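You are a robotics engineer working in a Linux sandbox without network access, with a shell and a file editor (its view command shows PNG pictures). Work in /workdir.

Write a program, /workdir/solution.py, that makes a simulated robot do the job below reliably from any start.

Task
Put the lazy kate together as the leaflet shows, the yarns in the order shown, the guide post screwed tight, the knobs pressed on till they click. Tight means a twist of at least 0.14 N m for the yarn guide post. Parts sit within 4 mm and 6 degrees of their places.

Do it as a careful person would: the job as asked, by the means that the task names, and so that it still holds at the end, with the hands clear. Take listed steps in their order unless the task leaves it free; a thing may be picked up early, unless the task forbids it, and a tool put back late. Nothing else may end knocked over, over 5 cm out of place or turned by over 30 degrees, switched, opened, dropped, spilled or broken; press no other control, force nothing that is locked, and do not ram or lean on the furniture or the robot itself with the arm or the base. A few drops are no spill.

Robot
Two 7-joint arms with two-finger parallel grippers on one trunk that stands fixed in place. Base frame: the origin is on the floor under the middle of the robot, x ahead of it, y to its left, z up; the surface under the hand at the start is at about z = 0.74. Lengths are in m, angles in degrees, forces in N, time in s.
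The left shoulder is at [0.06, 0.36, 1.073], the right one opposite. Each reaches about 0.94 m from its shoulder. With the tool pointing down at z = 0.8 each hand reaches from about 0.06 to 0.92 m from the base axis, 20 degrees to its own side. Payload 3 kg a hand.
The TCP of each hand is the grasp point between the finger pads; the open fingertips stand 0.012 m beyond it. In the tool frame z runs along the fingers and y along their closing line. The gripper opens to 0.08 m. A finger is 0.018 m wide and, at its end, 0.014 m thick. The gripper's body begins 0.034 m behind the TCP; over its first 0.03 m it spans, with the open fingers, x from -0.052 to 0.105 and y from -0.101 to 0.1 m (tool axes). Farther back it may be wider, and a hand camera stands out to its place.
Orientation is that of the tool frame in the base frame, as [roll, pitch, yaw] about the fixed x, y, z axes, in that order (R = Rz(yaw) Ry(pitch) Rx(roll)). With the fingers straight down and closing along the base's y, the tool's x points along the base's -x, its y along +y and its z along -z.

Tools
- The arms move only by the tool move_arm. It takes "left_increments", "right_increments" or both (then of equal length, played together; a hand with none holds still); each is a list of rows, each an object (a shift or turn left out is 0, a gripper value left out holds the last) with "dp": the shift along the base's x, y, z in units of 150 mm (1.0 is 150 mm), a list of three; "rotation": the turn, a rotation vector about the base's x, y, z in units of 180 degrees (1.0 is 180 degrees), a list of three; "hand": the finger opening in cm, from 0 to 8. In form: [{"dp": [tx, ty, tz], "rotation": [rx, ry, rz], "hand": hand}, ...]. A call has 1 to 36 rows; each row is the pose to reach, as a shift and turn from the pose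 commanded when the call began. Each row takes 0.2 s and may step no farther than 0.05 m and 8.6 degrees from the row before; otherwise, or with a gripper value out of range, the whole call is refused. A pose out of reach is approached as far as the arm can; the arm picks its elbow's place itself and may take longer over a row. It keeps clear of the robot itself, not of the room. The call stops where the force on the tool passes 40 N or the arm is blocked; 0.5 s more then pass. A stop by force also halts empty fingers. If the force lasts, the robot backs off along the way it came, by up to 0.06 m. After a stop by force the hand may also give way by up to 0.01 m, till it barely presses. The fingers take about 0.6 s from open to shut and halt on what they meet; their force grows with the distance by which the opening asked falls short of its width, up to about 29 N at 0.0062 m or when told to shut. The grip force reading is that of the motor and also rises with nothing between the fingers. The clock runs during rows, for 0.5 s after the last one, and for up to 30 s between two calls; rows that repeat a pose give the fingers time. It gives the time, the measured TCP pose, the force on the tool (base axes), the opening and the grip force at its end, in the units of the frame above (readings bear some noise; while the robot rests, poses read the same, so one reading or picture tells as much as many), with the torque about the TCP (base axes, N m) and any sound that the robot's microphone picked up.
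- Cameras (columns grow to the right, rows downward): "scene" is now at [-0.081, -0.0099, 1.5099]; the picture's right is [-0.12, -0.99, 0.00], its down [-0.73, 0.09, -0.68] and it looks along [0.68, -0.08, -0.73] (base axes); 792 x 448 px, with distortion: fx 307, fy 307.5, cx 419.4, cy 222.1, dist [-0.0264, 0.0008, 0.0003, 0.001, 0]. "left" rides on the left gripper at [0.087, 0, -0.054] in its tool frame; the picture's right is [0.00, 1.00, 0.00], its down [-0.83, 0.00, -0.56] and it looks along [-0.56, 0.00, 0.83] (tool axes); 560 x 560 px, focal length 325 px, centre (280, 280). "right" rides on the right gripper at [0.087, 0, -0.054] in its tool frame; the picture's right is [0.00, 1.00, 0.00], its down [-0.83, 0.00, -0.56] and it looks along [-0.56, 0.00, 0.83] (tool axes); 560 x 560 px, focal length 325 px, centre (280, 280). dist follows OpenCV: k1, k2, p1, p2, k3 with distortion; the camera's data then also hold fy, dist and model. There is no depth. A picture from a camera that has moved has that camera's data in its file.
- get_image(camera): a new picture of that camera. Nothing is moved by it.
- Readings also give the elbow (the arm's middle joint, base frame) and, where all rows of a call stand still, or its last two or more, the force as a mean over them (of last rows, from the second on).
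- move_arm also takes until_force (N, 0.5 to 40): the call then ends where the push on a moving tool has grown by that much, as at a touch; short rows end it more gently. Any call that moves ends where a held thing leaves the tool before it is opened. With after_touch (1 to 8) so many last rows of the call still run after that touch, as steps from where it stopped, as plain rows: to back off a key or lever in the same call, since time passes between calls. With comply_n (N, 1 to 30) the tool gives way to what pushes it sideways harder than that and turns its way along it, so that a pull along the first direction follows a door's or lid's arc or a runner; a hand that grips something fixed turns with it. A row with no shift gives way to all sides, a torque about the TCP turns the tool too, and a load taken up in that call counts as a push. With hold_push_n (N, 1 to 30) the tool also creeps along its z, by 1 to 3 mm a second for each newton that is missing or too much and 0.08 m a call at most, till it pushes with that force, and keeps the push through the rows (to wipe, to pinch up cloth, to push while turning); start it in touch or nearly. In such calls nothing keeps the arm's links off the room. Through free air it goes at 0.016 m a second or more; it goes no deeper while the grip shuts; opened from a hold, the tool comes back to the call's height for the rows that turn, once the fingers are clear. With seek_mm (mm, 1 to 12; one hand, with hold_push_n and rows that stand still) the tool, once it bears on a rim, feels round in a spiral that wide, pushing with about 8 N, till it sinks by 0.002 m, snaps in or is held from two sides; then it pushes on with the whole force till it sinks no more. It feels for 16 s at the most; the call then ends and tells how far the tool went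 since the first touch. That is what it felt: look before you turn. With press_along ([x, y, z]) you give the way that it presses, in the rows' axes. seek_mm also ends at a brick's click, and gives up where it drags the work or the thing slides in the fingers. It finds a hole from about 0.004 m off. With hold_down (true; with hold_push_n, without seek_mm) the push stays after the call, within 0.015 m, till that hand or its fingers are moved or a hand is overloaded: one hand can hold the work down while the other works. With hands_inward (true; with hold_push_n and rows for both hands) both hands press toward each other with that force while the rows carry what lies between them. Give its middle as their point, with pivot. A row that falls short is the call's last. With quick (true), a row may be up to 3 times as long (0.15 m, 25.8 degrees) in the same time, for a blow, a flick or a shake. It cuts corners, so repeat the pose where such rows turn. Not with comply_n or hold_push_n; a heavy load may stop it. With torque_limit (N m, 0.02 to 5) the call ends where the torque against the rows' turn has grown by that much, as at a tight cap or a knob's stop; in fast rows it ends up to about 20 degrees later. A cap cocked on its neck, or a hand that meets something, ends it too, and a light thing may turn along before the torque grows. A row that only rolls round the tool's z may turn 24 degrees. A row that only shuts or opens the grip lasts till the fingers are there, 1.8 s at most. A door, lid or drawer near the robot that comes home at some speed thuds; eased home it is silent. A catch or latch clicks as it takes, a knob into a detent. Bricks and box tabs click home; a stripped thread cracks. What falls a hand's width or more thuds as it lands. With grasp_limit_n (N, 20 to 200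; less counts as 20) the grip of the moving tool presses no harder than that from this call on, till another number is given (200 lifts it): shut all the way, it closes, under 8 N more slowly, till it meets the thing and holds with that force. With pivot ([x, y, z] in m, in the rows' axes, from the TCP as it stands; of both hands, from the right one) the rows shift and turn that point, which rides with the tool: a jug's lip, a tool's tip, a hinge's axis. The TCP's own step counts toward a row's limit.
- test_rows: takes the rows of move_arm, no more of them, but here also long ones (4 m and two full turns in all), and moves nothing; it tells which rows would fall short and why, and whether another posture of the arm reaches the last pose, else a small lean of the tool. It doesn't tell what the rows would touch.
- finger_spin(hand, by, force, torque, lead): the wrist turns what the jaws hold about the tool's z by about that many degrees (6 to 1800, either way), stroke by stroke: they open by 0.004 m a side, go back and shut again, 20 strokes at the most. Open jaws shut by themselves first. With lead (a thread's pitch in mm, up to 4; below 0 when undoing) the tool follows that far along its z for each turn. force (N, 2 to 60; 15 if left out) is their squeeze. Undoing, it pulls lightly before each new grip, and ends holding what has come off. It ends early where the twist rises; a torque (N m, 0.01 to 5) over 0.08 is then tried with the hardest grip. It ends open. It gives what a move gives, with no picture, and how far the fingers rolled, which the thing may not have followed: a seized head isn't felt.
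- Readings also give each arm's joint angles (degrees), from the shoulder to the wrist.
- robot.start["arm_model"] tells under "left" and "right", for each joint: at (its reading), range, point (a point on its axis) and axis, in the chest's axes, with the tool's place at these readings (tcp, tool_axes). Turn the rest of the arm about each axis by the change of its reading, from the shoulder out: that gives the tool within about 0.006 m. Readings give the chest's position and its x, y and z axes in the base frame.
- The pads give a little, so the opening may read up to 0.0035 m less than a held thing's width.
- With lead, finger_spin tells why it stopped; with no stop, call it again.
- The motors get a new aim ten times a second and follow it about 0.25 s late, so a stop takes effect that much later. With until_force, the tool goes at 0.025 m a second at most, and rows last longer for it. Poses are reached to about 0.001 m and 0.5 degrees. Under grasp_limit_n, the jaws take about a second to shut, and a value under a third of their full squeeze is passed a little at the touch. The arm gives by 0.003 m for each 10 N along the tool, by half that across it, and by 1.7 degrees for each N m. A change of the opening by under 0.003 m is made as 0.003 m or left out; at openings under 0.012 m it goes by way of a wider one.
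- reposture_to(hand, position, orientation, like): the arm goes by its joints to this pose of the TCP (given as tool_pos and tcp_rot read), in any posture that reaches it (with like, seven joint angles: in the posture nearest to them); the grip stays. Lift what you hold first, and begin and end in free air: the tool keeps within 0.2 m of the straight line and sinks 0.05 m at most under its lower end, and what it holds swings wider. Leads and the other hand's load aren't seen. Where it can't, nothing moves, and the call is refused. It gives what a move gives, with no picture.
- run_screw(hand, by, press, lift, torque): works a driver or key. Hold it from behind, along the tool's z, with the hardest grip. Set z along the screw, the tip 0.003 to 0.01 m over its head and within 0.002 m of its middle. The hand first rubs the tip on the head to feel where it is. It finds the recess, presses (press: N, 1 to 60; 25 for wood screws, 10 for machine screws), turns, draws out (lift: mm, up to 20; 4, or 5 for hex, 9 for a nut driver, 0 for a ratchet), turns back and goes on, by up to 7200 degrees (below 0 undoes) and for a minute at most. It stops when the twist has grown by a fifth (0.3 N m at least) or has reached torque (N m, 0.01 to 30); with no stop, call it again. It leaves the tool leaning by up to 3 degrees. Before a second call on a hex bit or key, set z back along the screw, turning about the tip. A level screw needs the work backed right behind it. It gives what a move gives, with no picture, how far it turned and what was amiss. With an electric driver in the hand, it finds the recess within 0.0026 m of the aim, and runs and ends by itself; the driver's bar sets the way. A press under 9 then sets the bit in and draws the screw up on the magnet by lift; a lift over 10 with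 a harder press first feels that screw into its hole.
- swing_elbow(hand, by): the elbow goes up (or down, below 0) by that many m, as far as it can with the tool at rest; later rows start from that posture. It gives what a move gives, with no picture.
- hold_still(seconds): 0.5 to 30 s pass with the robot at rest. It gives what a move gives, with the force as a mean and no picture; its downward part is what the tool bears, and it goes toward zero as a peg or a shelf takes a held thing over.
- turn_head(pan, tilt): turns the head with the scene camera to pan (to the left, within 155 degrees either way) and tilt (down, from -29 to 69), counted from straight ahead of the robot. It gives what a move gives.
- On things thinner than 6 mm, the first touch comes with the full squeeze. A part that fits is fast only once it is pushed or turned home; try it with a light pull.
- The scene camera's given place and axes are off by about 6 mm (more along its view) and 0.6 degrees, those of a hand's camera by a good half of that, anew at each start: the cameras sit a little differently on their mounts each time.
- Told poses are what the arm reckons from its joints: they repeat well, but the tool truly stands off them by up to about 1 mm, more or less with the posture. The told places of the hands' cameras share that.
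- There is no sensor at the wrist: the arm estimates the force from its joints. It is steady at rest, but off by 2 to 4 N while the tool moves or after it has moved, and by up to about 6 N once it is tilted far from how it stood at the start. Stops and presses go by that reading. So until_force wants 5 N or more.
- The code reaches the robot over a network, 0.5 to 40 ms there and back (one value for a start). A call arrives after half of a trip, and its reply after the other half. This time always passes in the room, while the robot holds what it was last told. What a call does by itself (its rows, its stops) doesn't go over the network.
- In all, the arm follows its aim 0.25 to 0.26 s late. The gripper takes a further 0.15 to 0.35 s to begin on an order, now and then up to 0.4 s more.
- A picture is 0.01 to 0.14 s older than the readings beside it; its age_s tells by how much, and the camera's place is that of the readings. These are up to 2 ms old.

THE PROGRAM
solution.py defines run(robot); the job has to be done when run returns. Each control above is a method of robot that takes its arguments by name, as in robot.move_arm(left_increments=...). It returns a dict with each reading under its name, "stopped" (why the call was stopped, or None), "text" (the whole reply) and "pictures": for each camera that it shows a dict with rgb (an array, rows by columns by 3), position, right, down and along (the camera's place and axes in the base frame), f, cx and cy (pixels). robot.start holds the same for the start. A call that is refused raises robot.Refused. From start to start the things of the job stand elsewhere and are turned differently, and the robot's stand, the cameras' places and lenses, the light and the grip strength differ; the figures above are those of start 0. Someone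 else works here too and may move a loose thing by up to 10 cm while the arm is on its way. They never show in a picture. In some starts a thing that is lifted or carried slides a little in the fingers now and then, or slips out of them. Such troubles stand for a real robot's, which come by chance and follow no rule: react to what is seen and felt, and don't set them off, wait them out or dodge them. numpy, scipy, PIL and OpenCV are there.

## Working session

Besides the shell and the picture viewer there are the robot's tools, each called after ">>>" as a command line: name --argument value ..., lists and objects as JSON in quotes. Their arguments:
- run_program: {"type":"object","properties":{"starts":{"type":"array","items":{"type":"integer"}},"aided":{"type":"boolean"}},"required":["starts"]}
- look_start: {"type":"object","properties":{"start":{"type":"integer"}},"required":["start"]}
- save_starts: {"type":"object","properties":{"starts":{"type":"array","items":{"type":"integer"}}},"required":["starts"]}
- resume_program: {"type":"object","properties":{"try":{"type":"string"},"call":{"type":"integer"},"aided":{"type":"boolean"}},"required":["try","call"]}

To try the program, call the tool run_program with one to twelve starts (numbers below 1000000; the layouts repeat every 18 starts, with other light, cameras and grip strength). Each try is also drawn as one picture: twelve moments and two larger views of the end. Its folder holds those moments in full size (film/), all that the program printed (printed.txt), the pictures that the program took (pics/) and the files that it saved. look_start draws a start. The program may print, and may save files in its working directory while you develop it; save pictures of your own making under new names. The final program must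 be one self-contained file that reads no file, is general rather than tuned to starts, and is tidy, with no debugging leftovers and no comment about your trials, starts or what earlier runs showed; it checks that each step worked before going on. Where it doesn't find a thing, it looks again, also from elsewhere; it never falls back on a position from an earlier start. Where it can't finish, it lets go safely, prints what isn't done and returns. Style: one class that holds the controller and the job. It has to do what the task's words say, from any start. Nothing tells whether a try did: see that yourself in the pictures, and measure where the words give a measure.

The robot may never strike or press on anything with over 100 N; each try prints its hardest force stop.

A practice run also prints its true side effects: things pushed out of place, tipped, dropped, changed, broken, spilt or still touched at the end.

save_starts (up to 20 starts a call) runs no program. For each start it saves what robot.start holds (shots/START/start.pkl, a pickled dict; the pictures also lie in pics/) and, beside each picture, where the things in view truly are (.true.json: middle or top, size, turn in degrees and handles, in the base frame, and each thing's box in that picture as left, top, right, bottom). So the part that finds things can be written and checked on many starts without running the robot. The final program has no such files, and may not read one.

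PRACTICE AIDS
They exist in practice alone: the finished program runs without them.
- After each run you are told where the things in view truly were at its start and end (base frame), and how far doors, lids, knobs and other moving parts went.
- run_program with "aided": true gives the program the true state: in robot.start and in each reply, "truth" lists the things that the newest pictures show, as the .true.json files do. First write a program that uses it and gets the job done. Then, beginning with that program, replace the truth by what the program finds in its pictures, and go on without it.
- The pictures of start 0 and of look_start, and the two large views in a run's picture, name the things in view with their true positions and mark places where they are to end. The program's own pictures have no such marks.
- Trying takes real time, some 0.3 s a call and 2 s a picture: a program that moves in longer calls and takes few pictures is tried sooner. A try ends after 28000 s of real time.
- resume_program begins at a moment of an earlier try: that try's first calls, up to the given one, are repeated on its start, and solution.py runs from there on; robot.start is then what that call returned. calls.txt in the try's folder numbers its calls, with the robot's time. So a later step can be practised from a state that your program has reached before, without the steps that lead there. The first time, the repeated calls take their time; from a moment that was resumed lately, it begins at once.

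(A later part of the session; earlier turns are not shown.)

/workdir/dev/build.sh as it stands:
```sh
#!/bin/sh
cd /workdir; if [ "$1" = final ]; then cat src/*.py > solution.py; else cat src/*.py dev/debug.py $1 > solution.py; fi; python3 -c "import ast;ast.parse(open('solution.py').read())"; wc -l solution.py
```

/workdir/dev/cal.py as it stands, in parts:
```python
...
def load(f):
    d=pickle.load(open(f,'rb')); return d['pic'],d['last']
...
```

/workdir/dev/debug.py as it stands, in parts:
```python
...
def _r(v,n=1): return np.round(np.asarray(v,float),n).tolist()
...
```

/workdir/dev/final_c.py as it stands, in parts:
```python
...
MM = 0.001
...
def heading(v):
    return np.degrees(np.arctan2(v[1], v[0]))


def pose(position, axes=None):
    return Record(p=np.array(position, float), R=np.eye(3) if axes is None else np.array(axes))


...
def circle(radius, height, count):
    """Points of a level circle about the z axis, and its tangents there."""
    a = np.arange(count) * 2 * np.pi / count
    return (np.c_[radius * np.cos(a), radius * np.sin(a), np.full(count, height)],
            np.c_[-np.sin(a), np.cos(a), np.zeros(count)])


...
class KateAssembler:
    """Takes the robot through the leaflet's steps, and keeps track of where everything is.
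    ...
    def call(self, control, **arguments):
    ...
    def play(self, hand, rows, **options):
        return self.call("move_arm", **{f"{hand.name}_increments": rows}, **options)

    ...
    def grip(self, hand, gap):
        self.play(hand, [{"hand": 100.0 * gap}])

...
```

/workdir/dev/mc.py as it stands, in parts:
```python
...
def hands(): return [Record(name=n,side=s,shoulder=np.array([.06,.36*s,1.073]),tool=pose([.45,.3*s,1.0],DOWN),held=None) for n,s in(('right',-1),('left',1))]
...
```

```bash
cd /workdir && cat dev/debug.py; cat dev/lg.sh; cat dev/ov.py | head -60
```

```text
# ======== dev only
import pickle, time, traceback
def _r(v,n=1): return np.round(np.asarray(v,float),n).tolist()
TN={'guide post':'guide post','spindle':'spindle','cork pad':'cork','bobbin':'bobbin','knob':'knob'}
def install(A,save=True):
    A.n=0; A.truth=[]; A.known={}; A.inhand=''; A.clock=0; A.t0=time.time()
    def log(*a): print(f'[{A.clock:.0f}|{A.n}]',*a)
    A.log=log
    def err(shape,p,R=None):
        c=[t for t in A.truth if TN[shape.name] in t['name']]
        if not c: return ''
        t=min(c,key=lambda t:np.linalg.norm(np.array(t['centre'])-p)); q=p+(R[:,2]*0.010 if shape is POST and R is not None else 0)
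        return f"err{_r((q-t['centre'])*1000)} T{t['tilt']}"
    def ds(p): return f"{p.shape.name} {_r(p.p,4)} ax{_r(p.R[:,2],2)} s{getattr(p,'score',0):.2f}/{getattr(p,'colour',0):.2f} y{p.yarn} {err(p.shape,p.p,p.R)}"
    def wrap(name,after=None,before=None):
        f=getattr(A,name)
        def g(*a,**k):
            if before: before(*a,**k)
            r=f(*a,**k)
            if after: after(r,*a,**k)
            return r
        setattr(A,name,g)
    def wrapg(name,after):
        f=globals()[name]; f=getattr(f,'orig',f)
        def g(*a,**k):
            r=f(*a,**k); after(r,*a,**k); return r
        g.orig=f; globals()[name]=g
    def rd(reply):
        A.clock=reply.get('clock',A.clock)
        if reply.get('truth') and reply.get('pictures'):
            t=reply['truth']; A.truth=t.get('things',t) if isinstance(t,dict) else t
            H=A.holder()
            for x in A.truth:
                c=np.array(x['centre'])
                if H and TN[H.held.shape.name] in x['name'] and np.linalg.norm(c-H.tool.p)<.055 and np.linalg.norm(c-compose(H.tool,H.held).p)<.04:
                    A.inhand=f"TRUE{_r(to_local(H.tool,c)*1000)} T{x['tilt']}"; continue
                K=A.known.setdefault(x['name'],[])
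                if not any(np.linalg.norm(c-k)<.003 for k in K):
                    if len(K)>=(3 if any(w in x['name'] for w in('spindle','cork','knob')) else 1) and not (A.base and any(np.linalg.norm(c-to_world(A.base,s.middle))<.017 and TN[s.shape.name] in x['name'] for s in A.filled())):
                        log('  TRUTH moved',x['name'],x['centre'],'T',x['tilt'],'yaw',x['yaw'])
                    K.append(c)
        if reply.get('pictures'): A.pic=reply['pictures']
        ex=[l[:170] for l in reply['text'].split('\n') if l.startswith(('heard','stopped')) or 'seek' in l or 'rolled' in l or 'sank' in l]
        if ex or reply.get('stopped'):
            h=[h for h in A.hands if not h.parked][0]
            log('   !',[e[:110] for e in ex] or str(reply.get('stopped'))[:150],_r(h.tool.p,4),'F',_r(h.force),'gap',h.gap)
    wrap('take_readings',lambda r,reply:rd(reply))
    def sv(v,hand):
        A.n+=1; v.n=A.n
        if save:
            pic=dict(A.pic[hand.name]); pic['rgb']=cv2.imencode('.jpg',np.ascontiguousarray(pic['rgb']),[1,97,cv2.IMWRITE_JPEG_SAMPLING_FACTOR,cv2.IMWRITE_JPEG_SAMPLING_FACTOR_444])[1]
            pk=lambda p:p and dict(shape=p.shape.name,p=p.p,R=p.R,yarn=p.yarn)
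            pr=lambda p:p and (p.p,p.R)
            pickle.dump(dict(pic=pic,mount=hand.mount,white=hand.white,tool=pr(hand.tool),gap=hand.gap,hand=hand.name,held=pk(hand.held),truth=A.truth,base=pr(A.base),board=pr(A.board),leaflet=pr(A.leaflet),parts=[pk(p) for p in A.scene().parts] if A.base else [],yarns=A.yarns),open(f'v{A.n:03d}.pk','wb'))
    wrap('look',sv)
    wrap('find_base',lambda r,h:log('base',_r(A.base.p,4),f'{heading(A.base.R[:,0]):.1f} s{A.base.score:.2f}'))
    wrapg('calibrate',lambda r,v,*a:log('cal',len(v),_r(r[0]*1000),_r(r[1].p,4),f'rms {r[2]:.2f}'))
    wrap('find_board',lambda r,h:log('board',_r(A.board.p,4),_r(heading(A.board.R[:,0]))))
    wrap('read_leaflet',lambda r,h:log('leaflet',_r(A.leaflet.p,3),_r(A.yarns,2)))
    wrapg("spot_parts",lambda r,*a,**k:[log('  spot',ds(p)) for p in r])
    wrapg('refit_part',lambda r,p,v,*a:log('  refit',len(v),ds(r[0]),f'lead {r[1]:.2f}'))
    wrap('inspect',lambda r,h,p:r.shape is BOBBIN and log('  yarn',r.yarn))
    def fh(r,held,views):
        w=compose(views[-1].tool,r); d=turn_between(held,r)
        log('  held',f's{r.score:.2f}',_r(r.p*1000),'d',_r((r.p-held.p)*1000),f'slant {slant_of(r):.1f} (was {slant_of(held):.1f}) roll {np.degrees(r.R[1,2]):.1f}',err(r.shape,w.p,w.R),A.inhand)
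    wrapg('fit_held',fh)
    wrapg('fit_tip',lambda r,v,b,s:log('  tip',_r((r[0]-to_world(b,s.mouth))*1000),f's{r[1]:.2f}'))
    def ff(r,v,e,s,g):
        if g<0.002: log('  base',_r((r.p-s.p)*1000),f'{heading(r.R[:,0]):.2f} s{r.score:.2f} n{r.count}')
    wrapg('fit_flat',ff)
    def lw(r,h,w,step,f): log('  lower: left',_r((h.tool.p-w[-1].p)*1000),'F',_r(h.force),'att',_r(angles_of(h,h.tool),0),h.name,f'el{elbow_lean(h):.0f}')
    wrap('lower',lw)
    wrap('reachable',lambda r,h,w:r or log('  unreachable',h.name,[(_r(x.p,3),_r(angles_of(h,x),0)) for x in w[-2:]]))
    wrap('pick_up',lambda r,h,p,s:log('PICKED',p.shape.name,h.name,'gap',h.gap))
    wrap('set_down',lambda r,h,p:log('SET DOWN',ds(A.loose[-1])))
    wrap('press',lambda r,h,m:log('  pressed',A.fastened,_r(h.tool.p,4),_r(h.force)))
    wrap('examine',lambda r,h,s:log('  exam',r and (ds(r),_r((to_local(A.base,r.p)-s.middle)*1000))))
    wrap('tighten',lambda r,h,p:log('  tightened',A.fastened))
    def cl(r,c,**k):
        if c=='swing_elbow':
            h=[h for h in A.hands if h.name==k['hand']][0]; log('  elbow',h.name,f'{A.lean:.0f}->{elbow_lean(h):.0f}',_r(h.elbow,2),r[h.name+'_joint angles'],r['stopped'])
    def clb(c,**k):
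        if c=='swing_elbow': A.lean=elbow_lean([h for h in A.hands if h.name==k['hand']][0])
    wrap('call',cl,clb)
    wrap('secure',lambda r,s:s.shape is POST and log('  post truth',[(t['centre'],t['yaw']) for t in A.truth if 'post' in t['name']]))
    wrap('lose_part',None,lambda h:log('LOST',h.held.shape.name,_r(h.tool.p,3),'gap',h.gap))
    wrapg('fit_eyelet',lambda r,p,v:None)
def chaos(A,plan,seed):
    rng=np.random.default_rng(seed); go=A.go; st=dict(armed=False)
    pu=A.pick_up
    def pick(h,p,s):
        pu(h,p,s); st['armed']=plan.get(p.shape.name,0)>0 and (s.name,) not in st
        if st['armed']: st[(s.name,)]=1
    def g(hand,wps,step,gap=None):
        if hand.held and st['armed'] and step==CARRY_STEP:
            st['armed']=False; plan[hand.held.shape.name]-=1
            path=path_through(hand,wps,step); path=path[:max(1,int(len(path)*rng.uniform(.15,1)))]
            for i in range(0,len(path),20): A.play(hand,rows_for(hand,path[i:i+20]))
            A.log('CHAOS drop',hand.held.shape.name,_r(hand.tool.p,3))
            A.grip(hand,hand.held.shape.width+.008); A.robot.hold_still(seconds=1)
            if hand.held.shape is SPINDLE and rng.random()<.8: A.play(hand,rows_for(hand,[shifted(hand.tool,UP*.025*k) for k in(1,2)]))
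            A.grip(hand,0)
        go(hand,wps,step,gap)
    A.go=g; A.pick_up=pick
CHAOS={}; UPTO=13
def run(robot):
    A=KateAssembler(robot); install(A); del SEATS[UPTO:]
    if CHAOS: chaos(A,dict(CHAOS),int(abs(robot.start['right_tool_pos'][0])*1e4))
    lines=[]; pr=print; last=['']
    def p2(*a,**k):
        s=' '.join(map(str,a)); pr(*a,**k)
        if s.startswith(('Setback','Giving','Not done','The lazy','The hands')) and s!=last[0]: lines.append(f'{A.clock:.0f}:'+s[:70].replace('Setback: ','')); last[0]=s
    globals()['print']=p2
    try: A.assemble()
    except Exception: traceback.print_exc(file=__import__('sys').stdout); lines.append(traceback.format_exc()[-300:])
    globals()['print']=pr
    print(' '*2600); print('; '.join(lines)[-900:])
    print('clock',A.clock,'pics',A.n,'real',round(time.time()-A.t0))
#!/bin/sh
# lg.sh run from-pattern lines
grep -v "^ *$" /workdir/runs/$1/printed.txt | sed -n "/$2/,\$p" | grep -v "   ! \|  base\|exam\|lower:" | sed 's/yNone //; s/, /,/g' | cut -c1-${4:-150} | uniq | head -$3
exec(open('/workdir/dev/lib.py').read())
def V(run,n): return pk(glob.glob(f'/workdir/runs/*{run}')[-1]+f'/v{n:03d}.pk')
def over(v,part,S=620,half=None,col=(0,255,0)):
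    c=project(v,part.p); half=half or 1.15*max(part.shape.length,2*part.shape.radius)*.62*v.f/np.linalg.norm(v.camera.p-part.p); s=S/(2*half)
    im=cv2.warpAffine(v.raw,np.array([[s,0,S/2-s*c[0]],[0,s,S/2-s*c[1]]]),(S,S),flags=cv2.INTER_CUBIC).copy()
    P=to_world(part,outline(part.shape,to_local(part,v.camera.p))[0])
    for q in (project(v,P)-c)*s+S/2: cv2.circle(im,tuple(int(round(x)) for x in q),1,col,-1)
    return im
def ds(p): return f"{p.shape.name} {np.round(p.p,4)} ax{np.round(p.R[:,2],2)} s{getattr(p,'score',0):.2f}/{getattr(p,'colour',0):.2f}"
```

```bash
cd /workdir && cat runs/042_start1026/pics/161_right.json; cat > dev/pp.py <<'E'
import sys,json,glob,numpy as np,cv2
# pp.py size half x,y,z run:pic ... : crops of the final build's own pictures round a point
S=int(sys.argv[1]); half=float(sys.argv[2]); P=np.array(list(map(float,sys.argv[3].split(',')))); ims=[]
for a in sys.argv[4:]:
    run,n=a.split(':')
    for f in sorted(glob.glob(f'/workdir/runs/*{run}/pics/*.json')):
        k=int(f.split('/')[-1].split('_')[0]); lo,_,hi=n.partition('-')
        if not int(lo)<=k<=int(hi or lo) or 'scene' in f: continue
        c=json.load(open(f)); c=c.get('camera',c); im=cv2.imread(f[:-5]+'.png')
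        d=P-np.array(c['position']); z=d@c['along']
        if z<.03 or z>.3: continue
        u=np.array([c['cx']+c['f']*(d@c['right'])/z,c['cy']+c['f']*(d@c['down'])/z])
        if u.min()<20 or u.max()>540: continue
        s=S/(2*half*c['f']/z)
        o=cv2.warpAffine(im,np.array([[s,0,S/2-s*u[0]],[0,s,S/2-s*u[1]]]),(S,S),flags=cv2.INTER_CUBIC)
        for v,col in(([0,.02,0],(0,255,0)),([0,-.02,0],(0,255,0))):
            e=P+v-np.array(c['position']); w=np.array([c['cx']+c['f']*(e@c['right'])/(e@c['along']),c['cy']+c['f']*(e@c['down'])/(e@c['along'])])
            cv2.circle(o,tuple(int(x) for x in (w-u)*s+S/2),2,col,-1)
        cv2.putText(o,f"{k} {f.split('_')[-1][:1]}",(3,14),0,.5,(0,255,255),1); ims.append(o)
n=1280//S; ims=ims[:n*4]
while len(ims)%n: ims.append(np.zeros_like(ims[0]))
cv2.imwrite('/workdir/dev/pp.png',np.vstack([np.hstack(ims[i:i+n]) for i in range(0,len(ims),n)])); print(len(ims))
E
```

```text
{"position": [0.6305, -0.0958, 0.937], "right": [-0.9999, -0.0171, 0.0003], "down": [-0.0146, 0.865, 0.5017], "along": [-0.0089, 0.5016, -0.8651], "f": 324.8, "cx": 280.0, "cy": 280.0, "age_s": 0.022}
```

```bash
cd /workdir && python3 dev/pp.py 180 0.026 0.627,-0.021,0.8435 042_start1026:135-420
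```

```text
21
```

View /workdir/dev/pp.png

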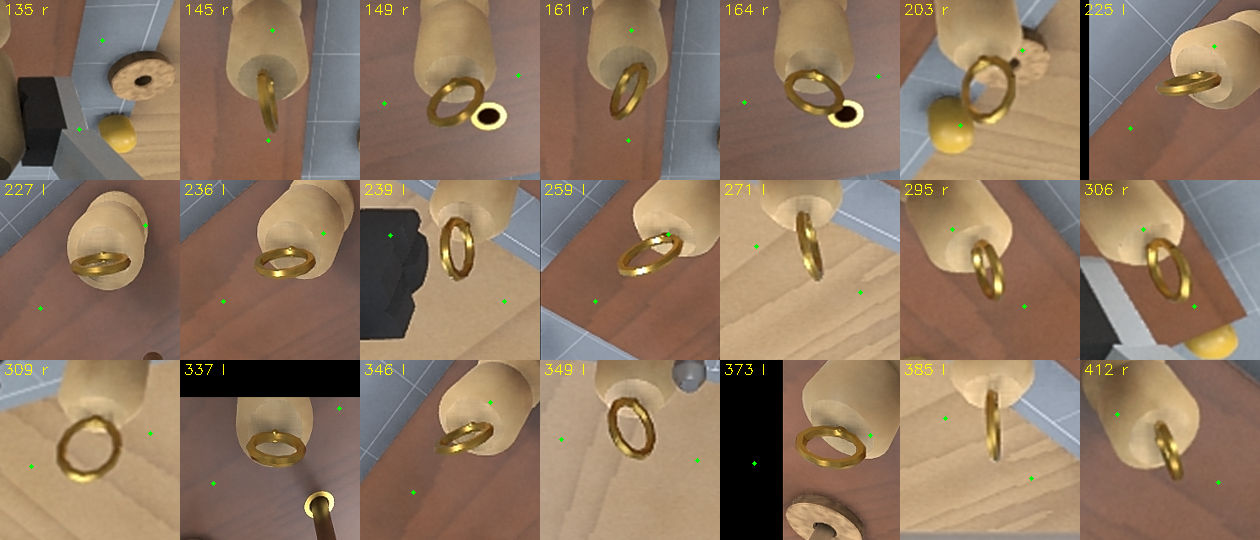

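```bash
cd /workdir && cat > dev/x1.py <<'E'
def run(robot):
    A=KateAssembler(robot); h=A.hands[0]
    def tr():
        r=robot.get_image(camera='right'); t=r.get('truth'); t=t.get('things',t) if isinstance(t,dict) else t
        return [(x['centre'],x['yaw'],x['tilt']) for x in t if 'post' in x['name']]
    print(robot.start['text'][-700:]); print('start',tr(),h.joints)
    A.grip(h,0.0)
    def rot(d):
        r=A.play(h,[{'rotation':[0,0,d/180]}]*2); return r
    r=robot.hold_still(seconds=.5); print('grip',r['right_ft_torque'],r['right_ft_force'],h.gap)
    y0=heading(h.tool.R[:,0])
    for d in [1]*6+[3]*3+[10]*0+[8]*3+[-8]*3+[-3]*2+[-1]*10:
        r=rot(d); print(f'{d:+d} tool {(heading(h.tool.R[:,0])-y0+180)%360-180:.1f} Tz {r["right_ft_torque"][2]:.3f} F {_r(h.force)}',tr(),[l for l in r['text'].split('\n') if l.startswith('heard')])
        if r['right_ft_torque'][2]>.33: break
E
dev/build.sh dev/x1.py
```

```text
2305 solution.py
```

>>> resume_program --try "042_start1026" --call 129 --aided true

```text
start 1026: the program ran to its end; ended at 313 s after 49 calls; force stops 0; side effects: kate guide is still touched; picture: runs/043_start1026/film.png
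truly, at the start (base frame, m): steel spindle middle [0.785, 0.195, 0.814], turned -90.0 degrees; cork brake pad middle [0.547, 0.089, 0.752], turned -137.0 degrees; red yarn bobbin middle [0.571, -0.241, 0.788], turned 52.0 degrees; steel spindle middle [0.785, 0.25, 0.814], turned -90.0 degrees; cork brake pad middle [0.86, 0.357, 0.75], turned -106.0 degrees; white yarn bobbin middle [0.846, -0.372, 0.788], turned 47.0 degrees; steel spindle middle [0.785, 0.305, 0.814], turned -90.0 degrees; cork brake pad middle [0.853, 0.258, 0.752], turned 64.0 degrees; blue yarn bobbin middle [0.849, -0.28, 0.788], turned 111.0 degrees; end knob middle [0.685, 0.196, 0.759], turned 93.0 degrees; end knob middle [0.553, 0.147, 0.759], turned -41.0 degrees; end knob middle [0.753, 0.37, 0.759], turned -6.0 degrees; yarn guide post middle [0.641, -0.378, 0.761], turned 161.0 degrees; kate base middle [0.675, -0.02, 0.77], turned -90.0 degrees; grey work board middle [0.695, -0.02, 0.757], turned -90.0 degrees
truly, at the end (base frame, m): steel spindle middle [0.785, 0.195, 0.814], turned -90.0 degrees; cork brake pad middle [0.547, 0.089, 0.752], turned -137.0 degrees; red yarn bobbin middle [0.571, -0.241, 0.788], turned 52.0 degrees; steel spindle middle [0.785, 0.25, 0.814], turned -90.0 degrees; cork brake pad middle [0.86, 0.357, 0.75], turned -106.0 degrees; white yarn bobbin middle [0.846, -0.372, 0.788], turned 47.0 degrees; steel spindle middle [0.785, 0.305, 0.814], turned -90.0 degrees; cork brake pad middle [0.853, 0.258, 0.752], turned 64.0 degrees; blue yarn bobbin middle [0.849, -0.28, 0.788], turned 111.0 degrees; end knob middle [0.685, 0.196, 0.759], turned 93.0 degrees; end knob middle [0.553, 0.147, 0.759], turned -41.0 degrees; end knob middle [0.753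, 0.37, 0.759], turned -6.0 degrees; yarn guide post middle [0.627, -0.021, 0.816], turned 63.0 degrees; kate base middle [0.675, -0.021, 0.77], turned -90.0 degrees; grey work board middle [0.695, -0.02, 0.757], turned -90.0 degrees; lazy kate leaflet middle [0.99, -0.004, 0.873], turned -88.0 degrees
ght_tcp_rot: [179.8, 0.5, -95.7]
right_ft_force: [-1.0, -1.3, 1.1]
right_mean force: [-1.02, -1.3, 1.25]
right_ft_torque: [0.22, -0.07, 0.05]
right_finger_gap: 0.0393
right_gripper_force: 0.1
right_joint angles: [13.5, 40.3, 18.8, 100.9, -17.6, 41.5, -42.9]
right_elbow: [0.311, -0.2722, 1.263]
chest position: [0.0, 0.0001, 1.073]
chest axes: [[1.0, 0.0, 0.0], [0.0, 1.0, 0.0], [0.0, 0.0, 1.0]]
head pan, tilt: [0.3, 44.0]
fingers rolled: 389.0
strokes: 5
stopped: the twist at the wrist rose to the torque asked for
start [([0.627, -0.021, 0.816], 59.0, 0)] [13.5, 40.3, 18.8, 100.9, -17.6, 41.5, -42.9]
grip [0.21, -0.08, 0.02] [-1.2, -1.2, 1.1] 0.0253
+1 tool 0.6 Tz -0.160 F [-0.4, -1.1, 1.6] [([0.627, -0.021, 0.816], 59.0, 0)] []
+1 tool 1.7 Tz -0.110 F [-0.6, -1.1, 0.9] [([0.627, -0.021, 0.816], 60.0, 0)] []
+1 tool 2.9 Tz -0.140 F [-0.2, -1.3, 0.0] [([0.627, -0.021, 0.816], 61.0, 0)] []
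+1 tool 3.5 Tz -0.150 F [-0.1, -1.0, 0.8] [([0.627, -0.021, 0.816], 62.0, 0)] []
+1 tool 4.6 Tz -0.140 F [-0.6, -2.1, 0.6] [([0.627, -0.021, 0.816], 63.0, 0)] []
+1 tool 5.8 Tz -0.150 F [0.0, -0.4, 0.7] [([0.627, -0.021, 0.816], 64.0, 0)] []
+3 tool 8.8 Tz -0.080 F [-1.0, -0.6, 1.0] [([0.627, -0.021, 0.816], 67.0, 0)] []
+3 tool 12.0 Tz -0.020 F [0.7, -0.2, 1.0] [([0.627, -0.021, 0.816], 70.0, 0)] []
+3 tool 14.8 Tz -0.080 F [0.1, -1.0, 0.8] [([0.627, -0.021, 0.816], 73.0, 0)] []
+8 tool 23.1 Tz -0.030 F [1.3, 0.0, 0.6] [([0.627, -0.021, 0.816], 82.0, 0)] []
+8 tool 31.1 Tz 0.030 F [2.3, 0.8, 0.6] [([0.627, -0.021, 0.816], 90.0, 0)] []
+8 tool 39.2 Tz 0.000 F [3.6, 1.0, 0.7] [([0.627, -0.021, 0.816], 98.0, 0)] []
-8 tool 31.4 Tz 0.040 F [2.9, 1.3, 0.3] [([0.627, -0.021, 0.816], 90.0, 0)] []
-8 tool 23.5 Tz 0.050 F [2.6, 0.0, 0.4] [([0.627, -0.021, 0.816], 82.0, 0)] []
-8 tool 15.4 Tz 0.120 F [-0.1, -1.2, 0.4] [([0.627, -0.021, 0.816], 74.0, 0)] []
-3 tool 12.6 Tz 0.180 F [0.1, -0.9, 0.6] [([0.627, -0.021, 0.816], 71.0, 0)] []
-3 tool 9.5 Tz 0.220 F [-0.6, -0.4, 0.0] [([0.627, -0.021, 0.816], 68.0, 0)] []
-1 tool 8.6 Tz 0.230 F [-0.7, -0.9, 0.6] [([0.627, -0.021, 0.816], 67.0, 0)] []
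-1 tool 7.4 Tz 0.270 F [-0.6, -1.8, 0.4] [([0.627, -0.021, 0.816], 66.0, 0)] []
-1 tool 6.8 Tz 0.300 F [-0.8, -1.2, 1.1] [([0.627, -0.021, 0.816], 65.0, 0)] []
-1 tool 5.6 Tz 0.320 F [0.0, -1.7, 2.5] [([0.627, -0.021, 0.816], 64.0, 0)] []
-1 tool 4.5 Tz 0.320 F [-0.6, -1.9, 2.7] [([0.627, -0.021, 0.816], 63.0, 0)] []
-1 tool 3.9 Tz 0.340 F [-0.7, -0.6, 0.7] [([0.627, -0.021, 0.816], 63.0, 0)] []
```

```bash
cd /workdir; cat > dev/x2.py <<'E'
def run(robot):
    A=KateAssembler(robot); h=A.hands[0]
    def tr():
        r=robot.get_image(camera='right'); t=r.get('truth'); t=t.get('things',t) if isinstance(t,dict) else t
        return [(x['centre'],x['yaw'],x['tilt']) for x in t if 'post' in x['name']]
    print('start',tr(),h.tool.p)
    A.grip(h,0.0); print('gripped',tr(),_r(h.force))
    y0=heading(h.tool.R[:,0])
    def pull():
        f0=h.force[2]; A.play(h,[{'dp':[0,0,1.5*MM/.15]}]*2); f=h.force[2]; t=tr(); A.play(h,[{'dp':[0,0,-1.5*MM/.15]}]*2); return f'pull {f-f0:.1f} {t[0][0][2]} back {h.force[2]-f0:.1f} z {h.tool.p[2]:.4f}'
    print(pull())
    for d in [-3]*4+[-6]*6:
        r=A.play(h,[{'rotation':[0,0,d/180]}]*2); print(f'{d:+d} tool {(heading(h.tool.R[:,0])-y0+180)%360-180:.1f} Tz {r["right_ft_torque"][2]:.3f} F {_r(h.force)}',tr(),[l for l in r['text'].split('\n') if l.startswith('heard')],pull())
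    for _ in range(3):
        r=A.call("finger_spin", hand=h.name, by=1200, lead=1, torque=0.25, force=20); print(r['fingers rolled'],r['strokes'],r['stopped'],tr())
        if 'torque asked' in str(r['stopped']): break
E
dev/build.sh dev/x2.py
```

```text
2307 solution.py
```

>>> resume_program --try "042_start1026" --call 127 --aided true

```text
start 1026: the program ran to its end; ended at 318 s after 60 calls; force stops 0; side effects: none; picture: runs/044_start1026/film.png
truly, at the start (base frame, m): steel spindle middle [0.785, 0.195, 0.814], turned -90.0 degrees; cork brake pad middle [0.547, 0.089, 0.752], turned -137.0 degrees; red yarn bobbin middle [0.571, -0.241, 0.788], turned 52.0 degrees; steel spindle middle [0.785, 0.25, 0.814], turned -90.0 degrees; cork brake pad middle [0.86, 0.357, 0.75], turned -106.0 degrees; white yarn bobbin middle [0.846, -0.372, 0.788], turned 47.0 degrees; steel spindle middle [0.785, 0.305, 0.814], turned -90.0 degrees; cork brake pad middle [0.853, 0.258, 0.752], turned 64.0 degrees; blue yarn bobbin middle [0.849, -0.28, 0.788], turned 111.0 degrees; end knob middle [0.685, 0.196, 0.759], turned 93.0 degrees; end knob middle [0.553, 0.147, 0.759], turned -41.0 degrees; end knob middle [0.753, 0.37, 0.759], turned -6.0 degrees; yarn guide post middle [0.641, -0.378, 0.761], turned 161.0 degrees; kate base middle [0.675, -0.02, 0.77], turned -90.0 degrees; grey work board middle [0.695, -0.02, 0.757], turned -90.0 degrees
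truly, at the end (base frame, m): steel spindle middle [0.785, 0.195, 0.814], turned -90.0 degrees; cork brake pad middle [0.547, 0.089, 0.752], turned -137.0 degrees; red yarn bobbin middle [0.571, -0.241, 0.788], turned 52.0 degrees; steel spindle middle [0.785, 0.25, 0.814], turned -90.0 degrees; cork brake pad middle [0.86, 0.357, 0.75], turned -106.0 degrees; white yarn bobbin middle [0.846, -0.372, 0.788], turned 47.0 degrees; steel spindle middle [0.785, 0.305, 0.814], turned -90.0 degrees; cork brake pad middle [0.853, 0.258, 0.752], turned 64.0 degrees; blue yarn bobbin middle [0.849, -0.28, 0.788], turned 111.0 degrees; end knob middle [0.685, 0.196, 0.759], turned 93.0 degrees; end knob middle [0.553, 0.147, 0.759], turned -41.0 degrees; end knob middle [0.753, 0.37, 0.759], turned -6.0 degrees; yarn guide post middle [0.627, -0.02, 0.816], turned 86.0 degrees; kate base middle [0.675, -0.02, 0.77], turned -90.0 degrees; grey work board middle [0.695, -0.02, 0.757], turned -90.0 degrees; lazy kate leaflet middle [0.99, -0.004, 0.873], turned -88.0 degrees
start [([0.627, -0.02, 0.82], 104.0, 0)] [ 0.6276 -0.0207  0.8265]
gripped [([0.627, -0.02, 0.82], 103.0, 0)] [-0.2, -1.3, 0.5]
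pull -0.1 0.821 back 0.1 z 0.8264
-3 tool -2.8 Tz 0.030 F [-0.8, -0.9, 1.7] [([0.627, -0.02, 0.82], 100.0, 0)] [] pull -1.0 0.821 back -1.5 z 0.8265
-3 tool -5.8 Tz 0.090 F [-0.2, -1.8, 1.1] [([0.627, -0.021, 0.82], 97.0, 0)] [] pull -0.7 0.821 back -0.8 z 0.8265
-3 tool -8.7 Tz 0.080 F [-0.1, -0.7, 2.1] [([0.627, -0.021, 0.82], 94.0, 0)] [] pull -0.2 0.821 back -0.3 z 0.8266
-3 tool -11.9 Tz -0.040 F [-1.3, 0.0, 1.7] [([0.627, -0.02, 0.82], 91.0, 0)] [] pull -1.4 0.821 back -1.2 z 0.8265
-6 tool -17.8 Tz -0.040 F [-0.9, -1.1, 1.1] [([0.627, -0.021, 0.82], 85.0, 0)] [] pull -1.6 0.821 back 0.0 z 0.8265
-6 tool -24.0 Tz 0.030 F [0.1, -0.2, 0.7] [([0.627, -0.02, 0.82], 78.0, 0)] [] pull -1.8 0.82 back -0.1 z 0.8265
-6 tool -29.7 Tz 0.050 F [-1.0, -1.2, 1.5] [([0.627, -0.02, 0.82], 72.0, 0)] [] pull -1.5 0.82 back -0.1 z 0.8265
-6 tool -35.9 Tz 0.040 F [-0.6, -0.4, 2.2] [([0.627, -0.02, 0.82], 66.0, 0)] [] pull -1.6 0.82 back -0.1 z 0.8265
-6 tool -42.1 Tz 0.040 F [-1.0, -0.5, 1.1] [([0.627, -0.02, 0.82], 60.0, 0)] [] pull -1.5 0.82 back 0.2 z 0.8264
-6 tool -47.8 Tz -0.040 F [-1.6, -1.5, 0.3] [([0.627, -0.02, 0.82], 54.0, 0)] [] pull -1.4 0.82 back -0.1 z 0.8264
1020.0 7 None [([0.627, -0.02, 0.817], 113.0, 0)]
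364.0 5 the twist at the wrist rose to the torque asked for [([0.627, -0.02, 0.816], 86.0, 0)]
```

```bash
cd /workdir; cat > dev/x3.py <<'E'
def run(robot):
    A=KateAssembler(robot); h=min(A.hands,key=lambda h:h.tool.p[2]); N=h.name
    def tr():
        r=robot.get_image(camera=N); t=r.get('truth'); t=t.get('things',t) if isinstance(t,dict) else t
        return [x['yaw'] for x in t if 'post' in x['name']]
    print('start',tr(),h.tool.p,h.joints)
    if SLOW:
        A.grip(h,0.0); A.play(h,[{'rotation':[0,0,-SLOW*k/10/180]} for k in range(1,11)]); print('slow',tr())
    for _ in range(3):
        r=A.call("finger_spin", hand=h.name, by=1200, lead=1, torque=0.25, force=20); print(r['fingers rolled'],r['strokes'],r['stopped'],tr())
        if 'torque asked' in str(r['stopped']): break
    A.grip(h,0.0); out=[]
    for d in [1,2,8,8,8,-5,-3]+[-2]*12:
        r=A.play(h,[{'rotation':[0,0,d/180]}]*2); out.append(f'{tr()[0]:.0f}:{r[N+"_ft_torque"][2]:.2f}')
        if r[N+'_ft_torque'][2]>.31: break
    print(' '.join(out)); A.grip(h,.04)
SLOW=0
E
dev/build.sh dev/x3.py
```

```text
2308 solution.py
```

>>> resume_program --try "042_start1025" --call 130 --aided true

```text
start 1025: the program ran to its end; ended at 298 s after 25 calls; force stops 0; side effects: none; picture: runs/045_start1025/film.png
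truly, at the start (base frame, m): steel spindle middle [0.685, 0.095, 0.814], turned -90.0 degrees; cork brake pad middle [0.458, -0.131, 0.752], turned -74.0 degrees; red yarn bobbin middle [0.641, -0.463, 0.788], turned -141.0 degrees; steel spindle middle [0.685, 0.15, 0.814], turned -90.0 degrees; cork brake pad middle [0.729, 0.214, 0.752], turned 2.0 degrees; white yarn bobbin middle [0.559, -0.448, 0.788], turned 87.0 degrees; steel spindle middle [0.685, 0.205, 0.814], turned -90.0 degrees; cork brake pad middle [0.467, 0.076, 0.752], turned -109.0 degrees; blue yarn bobbin middle [0.568, -0.335, 0.788], turned 27.0 degrees; end knob middle [0.589, 0.094, 0.759], turned -2.0 degrees; end knob middle [0.734, 0.269, 0.759], turned -82.0 degrees; end knob middle [0.627, 0.266, 0.759], turned 112.0 degrees; yarn guide post middle [0.511, -0.517, 0.761], turned -20.0 degrees; kate base middle [0.575, -0.12, 0.77], turned -90.0 degrees; grey work board middle [0.595, -0.12, 0.757], turned -90.0 degrees; lazy kate leaflet middle [0.884, -0.155, 0.873], turned -91.0 degrees
truly, at the end (base frame, m): steel spindle middle [0.685, 0.095, 0.814], turned -90.0 degrees; cork brake pad middle [0.458, -0.131, 0.752], turned -74.0 degrees; red yarn bobbin middle [0.641, -0.463, 0.788], turned -141.0 degrees; steel spindle middle [0.685, 0.15, 0.814], turned -90.0 degrees; cork brake pad middle [0.729, 0.214, 0.752], turned 2.0 degrees; white yarn bobbin middle [0.559, -0.448, 0.788], turned 87.0 degrees; steel spindle middle [0.685, 0.205, 0.814], turned -90.0 degrees; cork brake pad middle [0.467, 0.076, 0.752], turned -109.0 degrees; blue yarn bobbin middle [0.568, -0.335, 0.788], turned 27.0 degrees; end knob middle [0.589, 0.094, 0.759], turned -2.0 degrees; end knob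 middle [0.734, 0.269, 0.759], turned -82.0 degrees; end knob middle [0.627, 0.266, 0.759], turned 112.0 degrees; yarn guide post middle [0.527, -0.12, 0.816], turned 110.0 degrees; kate base middle [0.575, -0.12, 0.77], turned -90.0 degrees; grey work board middle [0.595, -0.12, 0.757], turned -90.0 degrees; lazy kate leaflet middle [0.884, -0.155, 0.873], turned -91.0 degrees
start [108.0] [ 0.5272 -0.119   0.8261] [-6.4, 25.1, 31.4, 130.9, -26.1, 29.9, -26.8]
1080.0 7 None [106.0]
364.0 5 the twist at the wrist rose to the torque asked for [94.0]
95:-0.31 97:-0.24 105:-0.09 113:0.12 121:0.04 116:0.12 113:0.06 112:0.20 110:0.36
```

>>> resume_program --try "042_start1034" --call 168 --aided true

```text
start 1034: the program ran to its end; ended at 359 s after 25 calls; force stops 0; side effects: none; picture: runs/046_start1034/film.png
truly, at the start (base frame, m): steel spindle middle [0.685, 0.195, 0.814], turned -90.0 degrees; cork brake pad middle [0.461, 0.017, 0.752], turned 0.0 degrees; red yarn bobbin middle [0.664, -0.25, 0.788], turned 121.0 degrees; steel spindle middle [0.685, 0.25, 0.814], turned -90.0 degrees; cork brake pad middle [0.511, 0.244, 0.752], turned -100.0 degrees; white yarn bobbin middle [0.479, -0.26, 0.788], turned 132.0 degrees; steel spindle middle [0.685, 0.305, 0.814], turned -90.0 degrees; cork brake pad middle [0.594, 0.37, 0.752], turned -133.0 degrees; blue yarn bobbin middle [0.698, -0.437, 0.785], turned 40.0 degrees; end knob middle [0.728, 0.223, 0.759], turned 66.0 degrees; end knob middle [0.508, 0.182, 0.759], turned 119.0 degrees; end knob middle [0.513, 0.371, 0.759], turned 149.0 degrees; yarn guide post middle [0.539, -0.35, 0.761], turned 161.0 degrees; kate base middle [0.575, -0.02, 0.77], turned -90.0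 degrees; lazy kate leaflet middle [0.884, -0.001, 0.873], turned -89.0 degrees; grey work board middle [0.595, -0.02, 0.757], turned -90.0 degrees
truly, at the end (base frame, m): steel spindle middle [0.685, 0.195, 0.814], turned -90.0 degrees; cork brake pad middle [0.461, 0.017, 0.752], turned 0.0 degrees; red yarn bobbin middle [0.664, -0.25, 0.788], turned 121.0 degrees; steel spindle middle [0.685, 0.25, 0.814], turned -90.0 degrees; cork brake pad middle [0.511, 0.244, 0.752], turned -100.0 degrees; white yarn bobbin middle [0.479, -0.26, 0.788], turned 132.0 degrees; steel spindle middle [0.685, 0.305, 0.814], turned -90.0 degrees; cork brake pad middle [0.594, 0.37, 0.752], turned -133.0 degrees; blue yarn bobbin middle [0.698, -0.437, 0.785], turned 40.0 degrees; end knob middle [0.728, 0.223, 0.759], turned 66.0 degrees; end knob middle [0.508, 0.182, 0.759], turned 119.0 degrees; end knob middle [0.513, 0.371, 0.759], turned 149.0 degrees; yarn guide post middle [0.527, -0.021, 0.816], turned 93.0 degrees; kate base middle [0.575, -0.021, 0.77], turned -90.0 degrees; grey work board middle [0.595, -0.02, 0.757], turned -90.0 degrees; lazy kate leaflet middle [0.884, -0.001, 0.873], turned -89.0 degrees
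start [106.0] [ 0.5274 -0.0212  0.8259] [16.6, 28.7, 18.7, 120.9, -16.6, 32.7, -33.7]
1080.0 7 None [106.0]
364.0 5 the twist at the wrist rose to the torque asked for [78.0]
78:-0.10 80:-0.06 88:0.08 96:0.14 104:0.11 100:0.20 97:0.28 95:0.27 93:0.34
```

>>> resume_program --try "042_start1026" --call 127 --aided true

```text
start 1026: the program ran to its end; ended at 308 s after 43 calls; force stops 0; side effects: none; picture: runs/047_start1026/film.png
truly, at the start (base frame, m): steel spindle middle [0.785, 0.195, 0.814], turned -90.0 degrees; cork brake pad middle [0.547, 0.089, 0.752], turned -137.0 degrees; red yarn bobbin middle [0.571, -0.241, 0.788], turned 52.0 degrees; steel spindle middle [0.785, 0.25, 0.814], turned -90.0 degrees; cork brake pad middle [0.86, 0.357, 0.75], turned -106.0 degrees; white yarn bobbin middle [0.846, -0.372, 0.788], turned 47.0 degrees; steel spindle middle [0.785, 0.305, 0.814], turned -90.0 degrees; cork brake pad middle [0.853, 0.258, 0.752], turned 64.0 degrees; blue yarn bobbin middle [0.849, -0.28, 0.788], turned 111.0 degrees; end knob middle [0.685, 0.196, 0.759], turned 93.0 degrees; end knob middle [0.553, 0.147, 0.759], turned -41.0 degrees; end knob middle [0.753, 0.37, 0.759], turned -6.0 degrees; yarn guide post middle [0.641, -0.378, 0.761], turned 161.0 degrees; kate base middle [0.675, -0.02, 0.77], turned -90.0 degrees; grey work board middle [0.695, -0.02, 0.757], turned -90.0 degrees
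truly, at the end (base frame, m): steel spindle middle [0.785, 0.195, 0.814], turned -90.0 degrees; cork brake pad middle [0.547, 0.089, 0.752], turned -137.0 degrees; red yarn bobbin middle [0.571, -0.241, 0.788], turned 52.0 degrees; steel spindle middle [0.785, 0.25, 0.814], turned -90.0 degrees; cork brake pad middle [0.86, 0.357, 0.75], turned -106.0 degrees; white yarn bobbin middle [0.846, -0.372, 0.788], turned 47.0 degrees; steel spindle middle [0.785, 0.305, 0.814], turned -90.0 degrees; cork brake pad middle [0.853, 0.258, 0.752], turned 64.0 degrees; blue yarn bobbin middle [0.849, -0.28, 0.788], turned 111.0 degrees; end knob middle [0.685, 0.196, 0.759], turned 93.0 degrees; end knob middle [0.553, 0.147, 0.759], turned -41.0 degrees; end knob middle [0.753, 0.37, 0.759], turned -6.0 degrees; yarn guide post middle [0.627, -0.021, 0.816], turned 58.0 degrees; kate base middle [0.675, -0.021, 0.77], turned -90.0 degrees; grey work board middle [0.695, -0.02, 0.757], turned -90.0 degrees; lazy kate leaflet middle [0.99, -0.004, 0.873], turned -88.0 degrees
start [104.0] [ 0.6276 -0.0207  0.8265] [21.2, 38.8, 10.6, 100.7, -10.6, 41.5, -38.5]
1070.0 7 None [111.0]
389.0 5 the twist at the wrist rose to the torque asked for [61.0]
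61:-0.19 61:-0.19 68:-0.21 76:0.02 84:0.05 79:0.05 76:0.08 74:0.19 73:0.20 70:0.22 69:0.17 67:0.19 65:0.24 63:0.27 61:0.28 60:0.30 58:0.26 57:0.65
```

```bash
cd /workdir; cat > dev/x4.py <<'E'
def run(robot):
    A=KateAssembler(robot); h=min(A.hands,key=lambda h:h.tool.p[2]); N=h.name
    def tr():
        r=robot.get_image(camera=N); t=r.get('truth'); t=t.get('things',t) if isinstance(t,dict) else t
        return [(x['yaw'],x['centre'][2]) for x in t if 'post' in x['name']]
    print('start',tr())
    A.grip(h,0.0); print('grip',tr(),_r(h.force))
    if PUSH:
        A.play(h,[{'dp':[0,0,-PUSH*MM/.15]}]*3); print('push',tr(),_r(h.force),h.tool.p[2])
        A.play(h,[{'dp':[0,0,h.force[2]*.3*MM/.15]}]); print('ease',tr(),_r(h.force),h.tool.p[2])
    if SLOW:
        A.play(h,[{'rotation':[0,0,-SLOW*k/10/180]} for k in range(1,11)]); print('slow',tr())
    for _ in range(3):
        r=A.call("finger_spin", hand=h.name, by=1200, lead=1, torque=0.25, force=20); print(r['fingers rolled'],r['strokes'],r['stopped'],tr())
        if 'torque asked' in str(r['stopped']): break
SLOW=0; PUSH=1.5
E
dev/build.sh dev/x4.py
```

```text
2307 solution.py
```

>>> resume_program --try "042_start1034" --call 168 --aided true

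```text
start 1034: the program ran to its end; ended at 349 s after 11 calls; force stops 0; side effects: none; picture: runs/048_start1034/film.png
truly, at the start (base frame, m): steel spindle middle [0.685, 0.195, 0.814], turned -90.0 degrees; cork brake pad middle [0.461, 0.017, 0.752], turned 0.0 degrees; red yarn bobbin middle [0.664, -0.25, 0.788], turned 121.0 degrees; steel spindle middle [0.685, 0.25, 0.814], turned -90.0 degrees; cork brake pad middle [0.511, 0.244, 0.752], turned -100.0 degrees; white yarn bobbin middle [0.479, -0.26, 0.788], turned 132.0 degrees; steel spindle middle [0.685, 0.305, 0.814], turned -90.0 degrees; cork brake pad middle [0.594, 0.37, 0.752], turned -133.0 degrees; blue yarn bobbin middle [0.698, -0.437, 0.785], turned 40.0 degrees; end knob middle [0.728, 0.223, 0.759], turned 66.0 degrees; end knob middle [0.508, 0.182, 0.759], turned 119.0 degrees; end knob middle [0.513, 0.371, 0.759], turned 149.0 degrees; yarn guide post middle [0.539, -0.35, 0.761], turned 161.0 degrees; kate base middle [0.575, -0.02, 0.77], turned -90.0 degrees; lazy kate leaflet middle [0.884, -0.001, 0.873], turned -89.0 degrees; grey work board middle [0.595, -0.02, 0.757], turned -90.0 degrees
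truly, at the end (base frame, m): steel spindle middle [0.685, 0.195, 0.814], turned -90.0 degrees; cork brake pad middle [0.461, 0.017, 0.752], turned 0.0 degrees; red yarn bobbin middle [0.664, -0.25, 0.788], turned 121.0 degrees; steel spindle middle [0.685, 0.25, 0.814], turned -90.0 degrees; cork brake pad middle [0.511, 0.244, 0.752], turned -100.0 degrees; white yarn bobbin middle [0.479, -0.26, 0.788], turned 132.0 degrees; steel spindle middle [0.685, 0.305, 0.814], turned -90.0 degrees; cork brake pad middle [0.594, 0.37, 0.752], turned -133.0 degrees; blue yarn bobbin middle [0.698, -0.437, 0.785], turned 40.0 degrees; end knob middle [0.728, 0.223, 0.759], turned 66.0 degrees; end knob middle [0.508, 0.182, 0.759], turned 119.0 degrees; end knob middle [0.513, 0.371, 0.759], turned 149.0 degrees; yarn guide post middle [0.528, -0.021, 0.816], turned 90.0 degrees; kate base middle [0.576, -0.021, 0.77], turned -90.0 degrees; grey work board middle [0.595, -0.02, 0.757], turned -90.0 degrees; lazy kate leaflet middle [0.884, -0.001, 0.873], turned -89.0 degrees
start [(106.0, 0.82)]
grip [(107.0, 0.82)] [-1.6, -0.7, 3.3]
push [(107.0, 0.82)] [-2.1, -1.2, 5.5] 0.826
ease [(107.0, 0.82)] [-1.8, -1.1, 3.2] 0.826
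1080.0 7 None [(106.0, 0.817)]
364.0 5 the twist at the wrist rose to the torque asked for [(90.0, 0.816)]
```

>>> resume_program --try "042_start1026" --call 127 --aided true

```text
start 1026: the program ran to its end; ended at 300 s after 11 calls; force stops 0; side effects: none; picture: runs/049_start1026/film.png
truly, at the start (base frame, m): steel spindle middle [0.785, 0.195, 0.814], turned -90.0 degrees; cork brake pad middle [0.547, 0.089, 0.752], turned -137.0 degrees; red yarn bobbin middle [0.571, -0.241, 0.788], turned 52.0 degrees; steel spindle middle [0.785, 0.25, 0.814], turned -90.0 degrees; cork brake pad middle [0.86, 0.357, 0.75], turned -106.0 degrees; white yarn bobbin middle [0.846, -0.372, 0.788], turned 47.0 degrees; steel spindle middle [0.785, 0.305, 0.814], turned -90.0 degrees; cork brake pad middle [0.853, 0.258, 0.752], turned 64.0 degrees; blue yarn bobbin middle [0.849, -0.28, 0.788], turned 111.0 degrees; end knob middle [0.685, 0.196, 0.759], turned 93.0 degrees; end knob middle [0.553, 0.147, 0.759], turned -41.0 degrees; end knob middle [0.753, 0.37, 0.759], turned -6.0 degrees; yarn guide post middle [0.641, -0.378, 0.761], turned 161.0 degrees; kate base middle [0.675, -0.02, 0.77], turned -90.0 degrees; grey work board middle [0.695, -0.02, 0.757], turned -90.0 degrees
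truly, at the end (base frame, m): steel spindle middle [0.785, 0.195, 0.814], turned -90.0 degrees; cork brake pad middle [0.547, 0.089, 0.752], turned -137.0 degrees; red yarn bobbin middle [0.571, -0.241, 0.788], turned 52.0 degrees; steel spindle middle [0.785, 0.25, 0.814], turned -90.0 degrees; cork brake pad middle [0.86, 0.357, 0.75], turned -106.0 degrees; white yarn bobbin middle [0.846, -0.372, 0.788], turned 47.0 degrees; steel spindle middle [0.785, 0.305, 0.814], turned -90.0 degrees; cork brake pad middle [0.853, 0.258, 0.752], turned 64.0 degrees; blue yarn bobbin middle [0.849, -0.28, 0.788], turned 111.0 degrees; end knob middle [0.685, 0.196, 0.759], turned 93.0 degrees; end knob middle [0.553, 0.147, 0.759], turned -41.0 degrees; end knob middle [0.753, 0.37, 0.759], turned -6.0 degrees; yarn guide post middle [0.627, -0.021, 0.816], turned 59.0 degrees; kate base middle [0.675, -0.021, 0.77], turned -90.0 degrees; grey work board middle [0.695, -0.02, 0.757], turned -90.0 degrees; lazy kate leaflet middle [0.99, -0.004, 0.873], turned -88.0 degrees
start [(104.0, 0.82)]
grip [(103.0, 0.82)] [-0.3, -1.2, 0.6]
push [(103.0, 0.82)] [-1.3, -2.3, 4.7] 0.8265
ease [(103.0, 0.82)] [0.1, -1.4, 0.9] 0.8265
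1070.0 7 None [(111.0, 0.817)]
389.0 6 the twist at the wrist rose to the torque asked for [(59.0, 0.816)]
```

```bash
cd /workdir; sed -i 's/^SLOW=0; PUSH=1.5/SLOW=20; PUSH=0/' dev/x4.py && dev/build.sh dev/x4.py
```

```text
2307 solution.py
```

>>> resume_program --try "042_start1026" --call 127 --aided true

```text
start 1026: the program ran to its end; ended at 290 s after 9 calls; force stops 0; side effects: none; picture: runs/050_start1026/film.png
truly, at the start (base frame, m): steel spindle middle [0.785, 0.195, 0.814], turned -90.0 degrees; cork brake pad middle [0.547, 0.089, 0.752], turned -137.0 degrees; red yarn bobbin middle [0.571, -0.241, 0.788], turned 52.0 degrees; steel spindle middle [0.785, 0.25, 0.814], turned -90.0 degrees; cork brake pad middle [0.86, 0.357, 0.75], turned -106.0 degrees; white yarn bobbin middle [0.846, -0.372, 0.788], turned 47.0 degrees; steel spindle middle [0.785, 0.305, 0.814], turned -90.0 degrees; cork brake pad middle [0.853, 0.258, 0.752], turned 64.0 degrees; blue yarn bobbin middle [0.849, -0.28, 0.788], turned 111.0 degrees; end knob middle [0.685, 0.196, 0.759], turned 93.0 degrees; end knob middle [0.553, 0.147, 0.759], turned -41.0 degrees; end knob middle [0.753, 0.37, 0.759], turned -6.0 degrees; yarn guide post middle [0.641, -0.378, 0.761], turned 161.0 degrees; kate base middle [0.675, -0.02, 0.77], turned -90.0 degrees; grey work board middle [0.695, -0.02, 0.757], turned -90.0 degrees
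truly, at the end (base frame, m): steel spindle middle [0.785, 0.195, 0.814], turned -90.0 degrees; cork brake pad middle [0.547, 0.089, 0.752], turned -137.0 degrees; red yarn bobbin middle [0.571, -0.241, 0.788], turned 52.0 degrees; steel spindle middle [0.785, 0.25, 0.814], turned -90.0 degrees; cork brake pad middle [0.86, 0.357, 0.75], turned -106.0 degrees; white yarn bobbin middle [0.846, -0.372, 0.788], turned 47.0 degrees; steel spindle middle [0.785, 0.305, 0.814], turned -90.0 degrees; cork brake pad middle [0.853, 0.258, 0.752], turned 64.0 degrees; blue yarn bobbin middle [0.849, -0.28, 0.788], turned 111.0 degrees; end knob middle [0.685, 0.196, 0.759], turned 93.0 degrees; end knob middle [0.553, 0.147, 0.759], turned -41.0 degrees; end knob middle [0.753, 0.37, 0.759], turned -6.0 degrees; yarn guide post middle [0.627, -0.02, 0.816], turned 90.0 degrees; kate base middle [0.675, -0.02, 0.77], turned -90.0 degrees; grey work board middle [0.695, -0.02, 0.757], turned -90.0 degrees; lazy kate leaflet middle [0.99, -0.004, 0.873], turned -88.0 degrees
start [(104.0, 0.82)]
grip [(103.0, 0.82)] [-0.3, -1.2, 0.6]
slow [(83.0, 0.82)]
1050.0 7 None [(111.0, 0.817)]
364.0 5 the twist at the wrist rose to the torque asked for [(90.0, 0.816)]
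```

```bash
cd /workdir; cat > dev/x5.py <<'E'
def run(robot):
    A=KateAssembler(robot); h=min(A.hands,key=lambda h:h.tool.p[2]); N=h.name; rng=np.random.default_rng(1)
    def tr():
        r=robot.get_image(camera=N); t=r.get('truth'); t=t.get('things',t) if isinstance(t,dict) else t
        return int([x['yaw'] for x in t if 'post' in x['name']][0])
    def rot(d,step): 
        n=int(np.ceil(abs(d)/step)); return A.play(h,[{'rotation':[0,0,d*k/n/180]} for k in range(1,n+1)])
    def back():
        d=rng.uniform(50,85); A.grip(h,.04); rot(-d/2,20); A.grip(h,0.0); rot(d,8); A.grip(h,.04); rot(-d/2,20)
    for f,t in [(20,.25),(10,.25),(10,.2),(5,.2),(20,.08),(10,.08),(5,.08)]:
        out=[]
        for _ in range(4):
            back(); r=A.call("finger_spin", hand=N, by=300, lead=1, torque=t, force=f); out.append(tr())
        print(f,t,out,r['stopped'])
    A.grip(h,0.0); out=[]
    for _ in range(14):
        r=rot(-3,1.5); out.append(f'{tr()}:{r[N+"_ft_torque"][2]:.2f}'+''.join(l for l in r['text'].split('\n') if l.startswith('heard')))
    print(*out); A.grip(h,.04)
E
dev/build.sh dev/x5.py
```

```text
2309 solution.py
```

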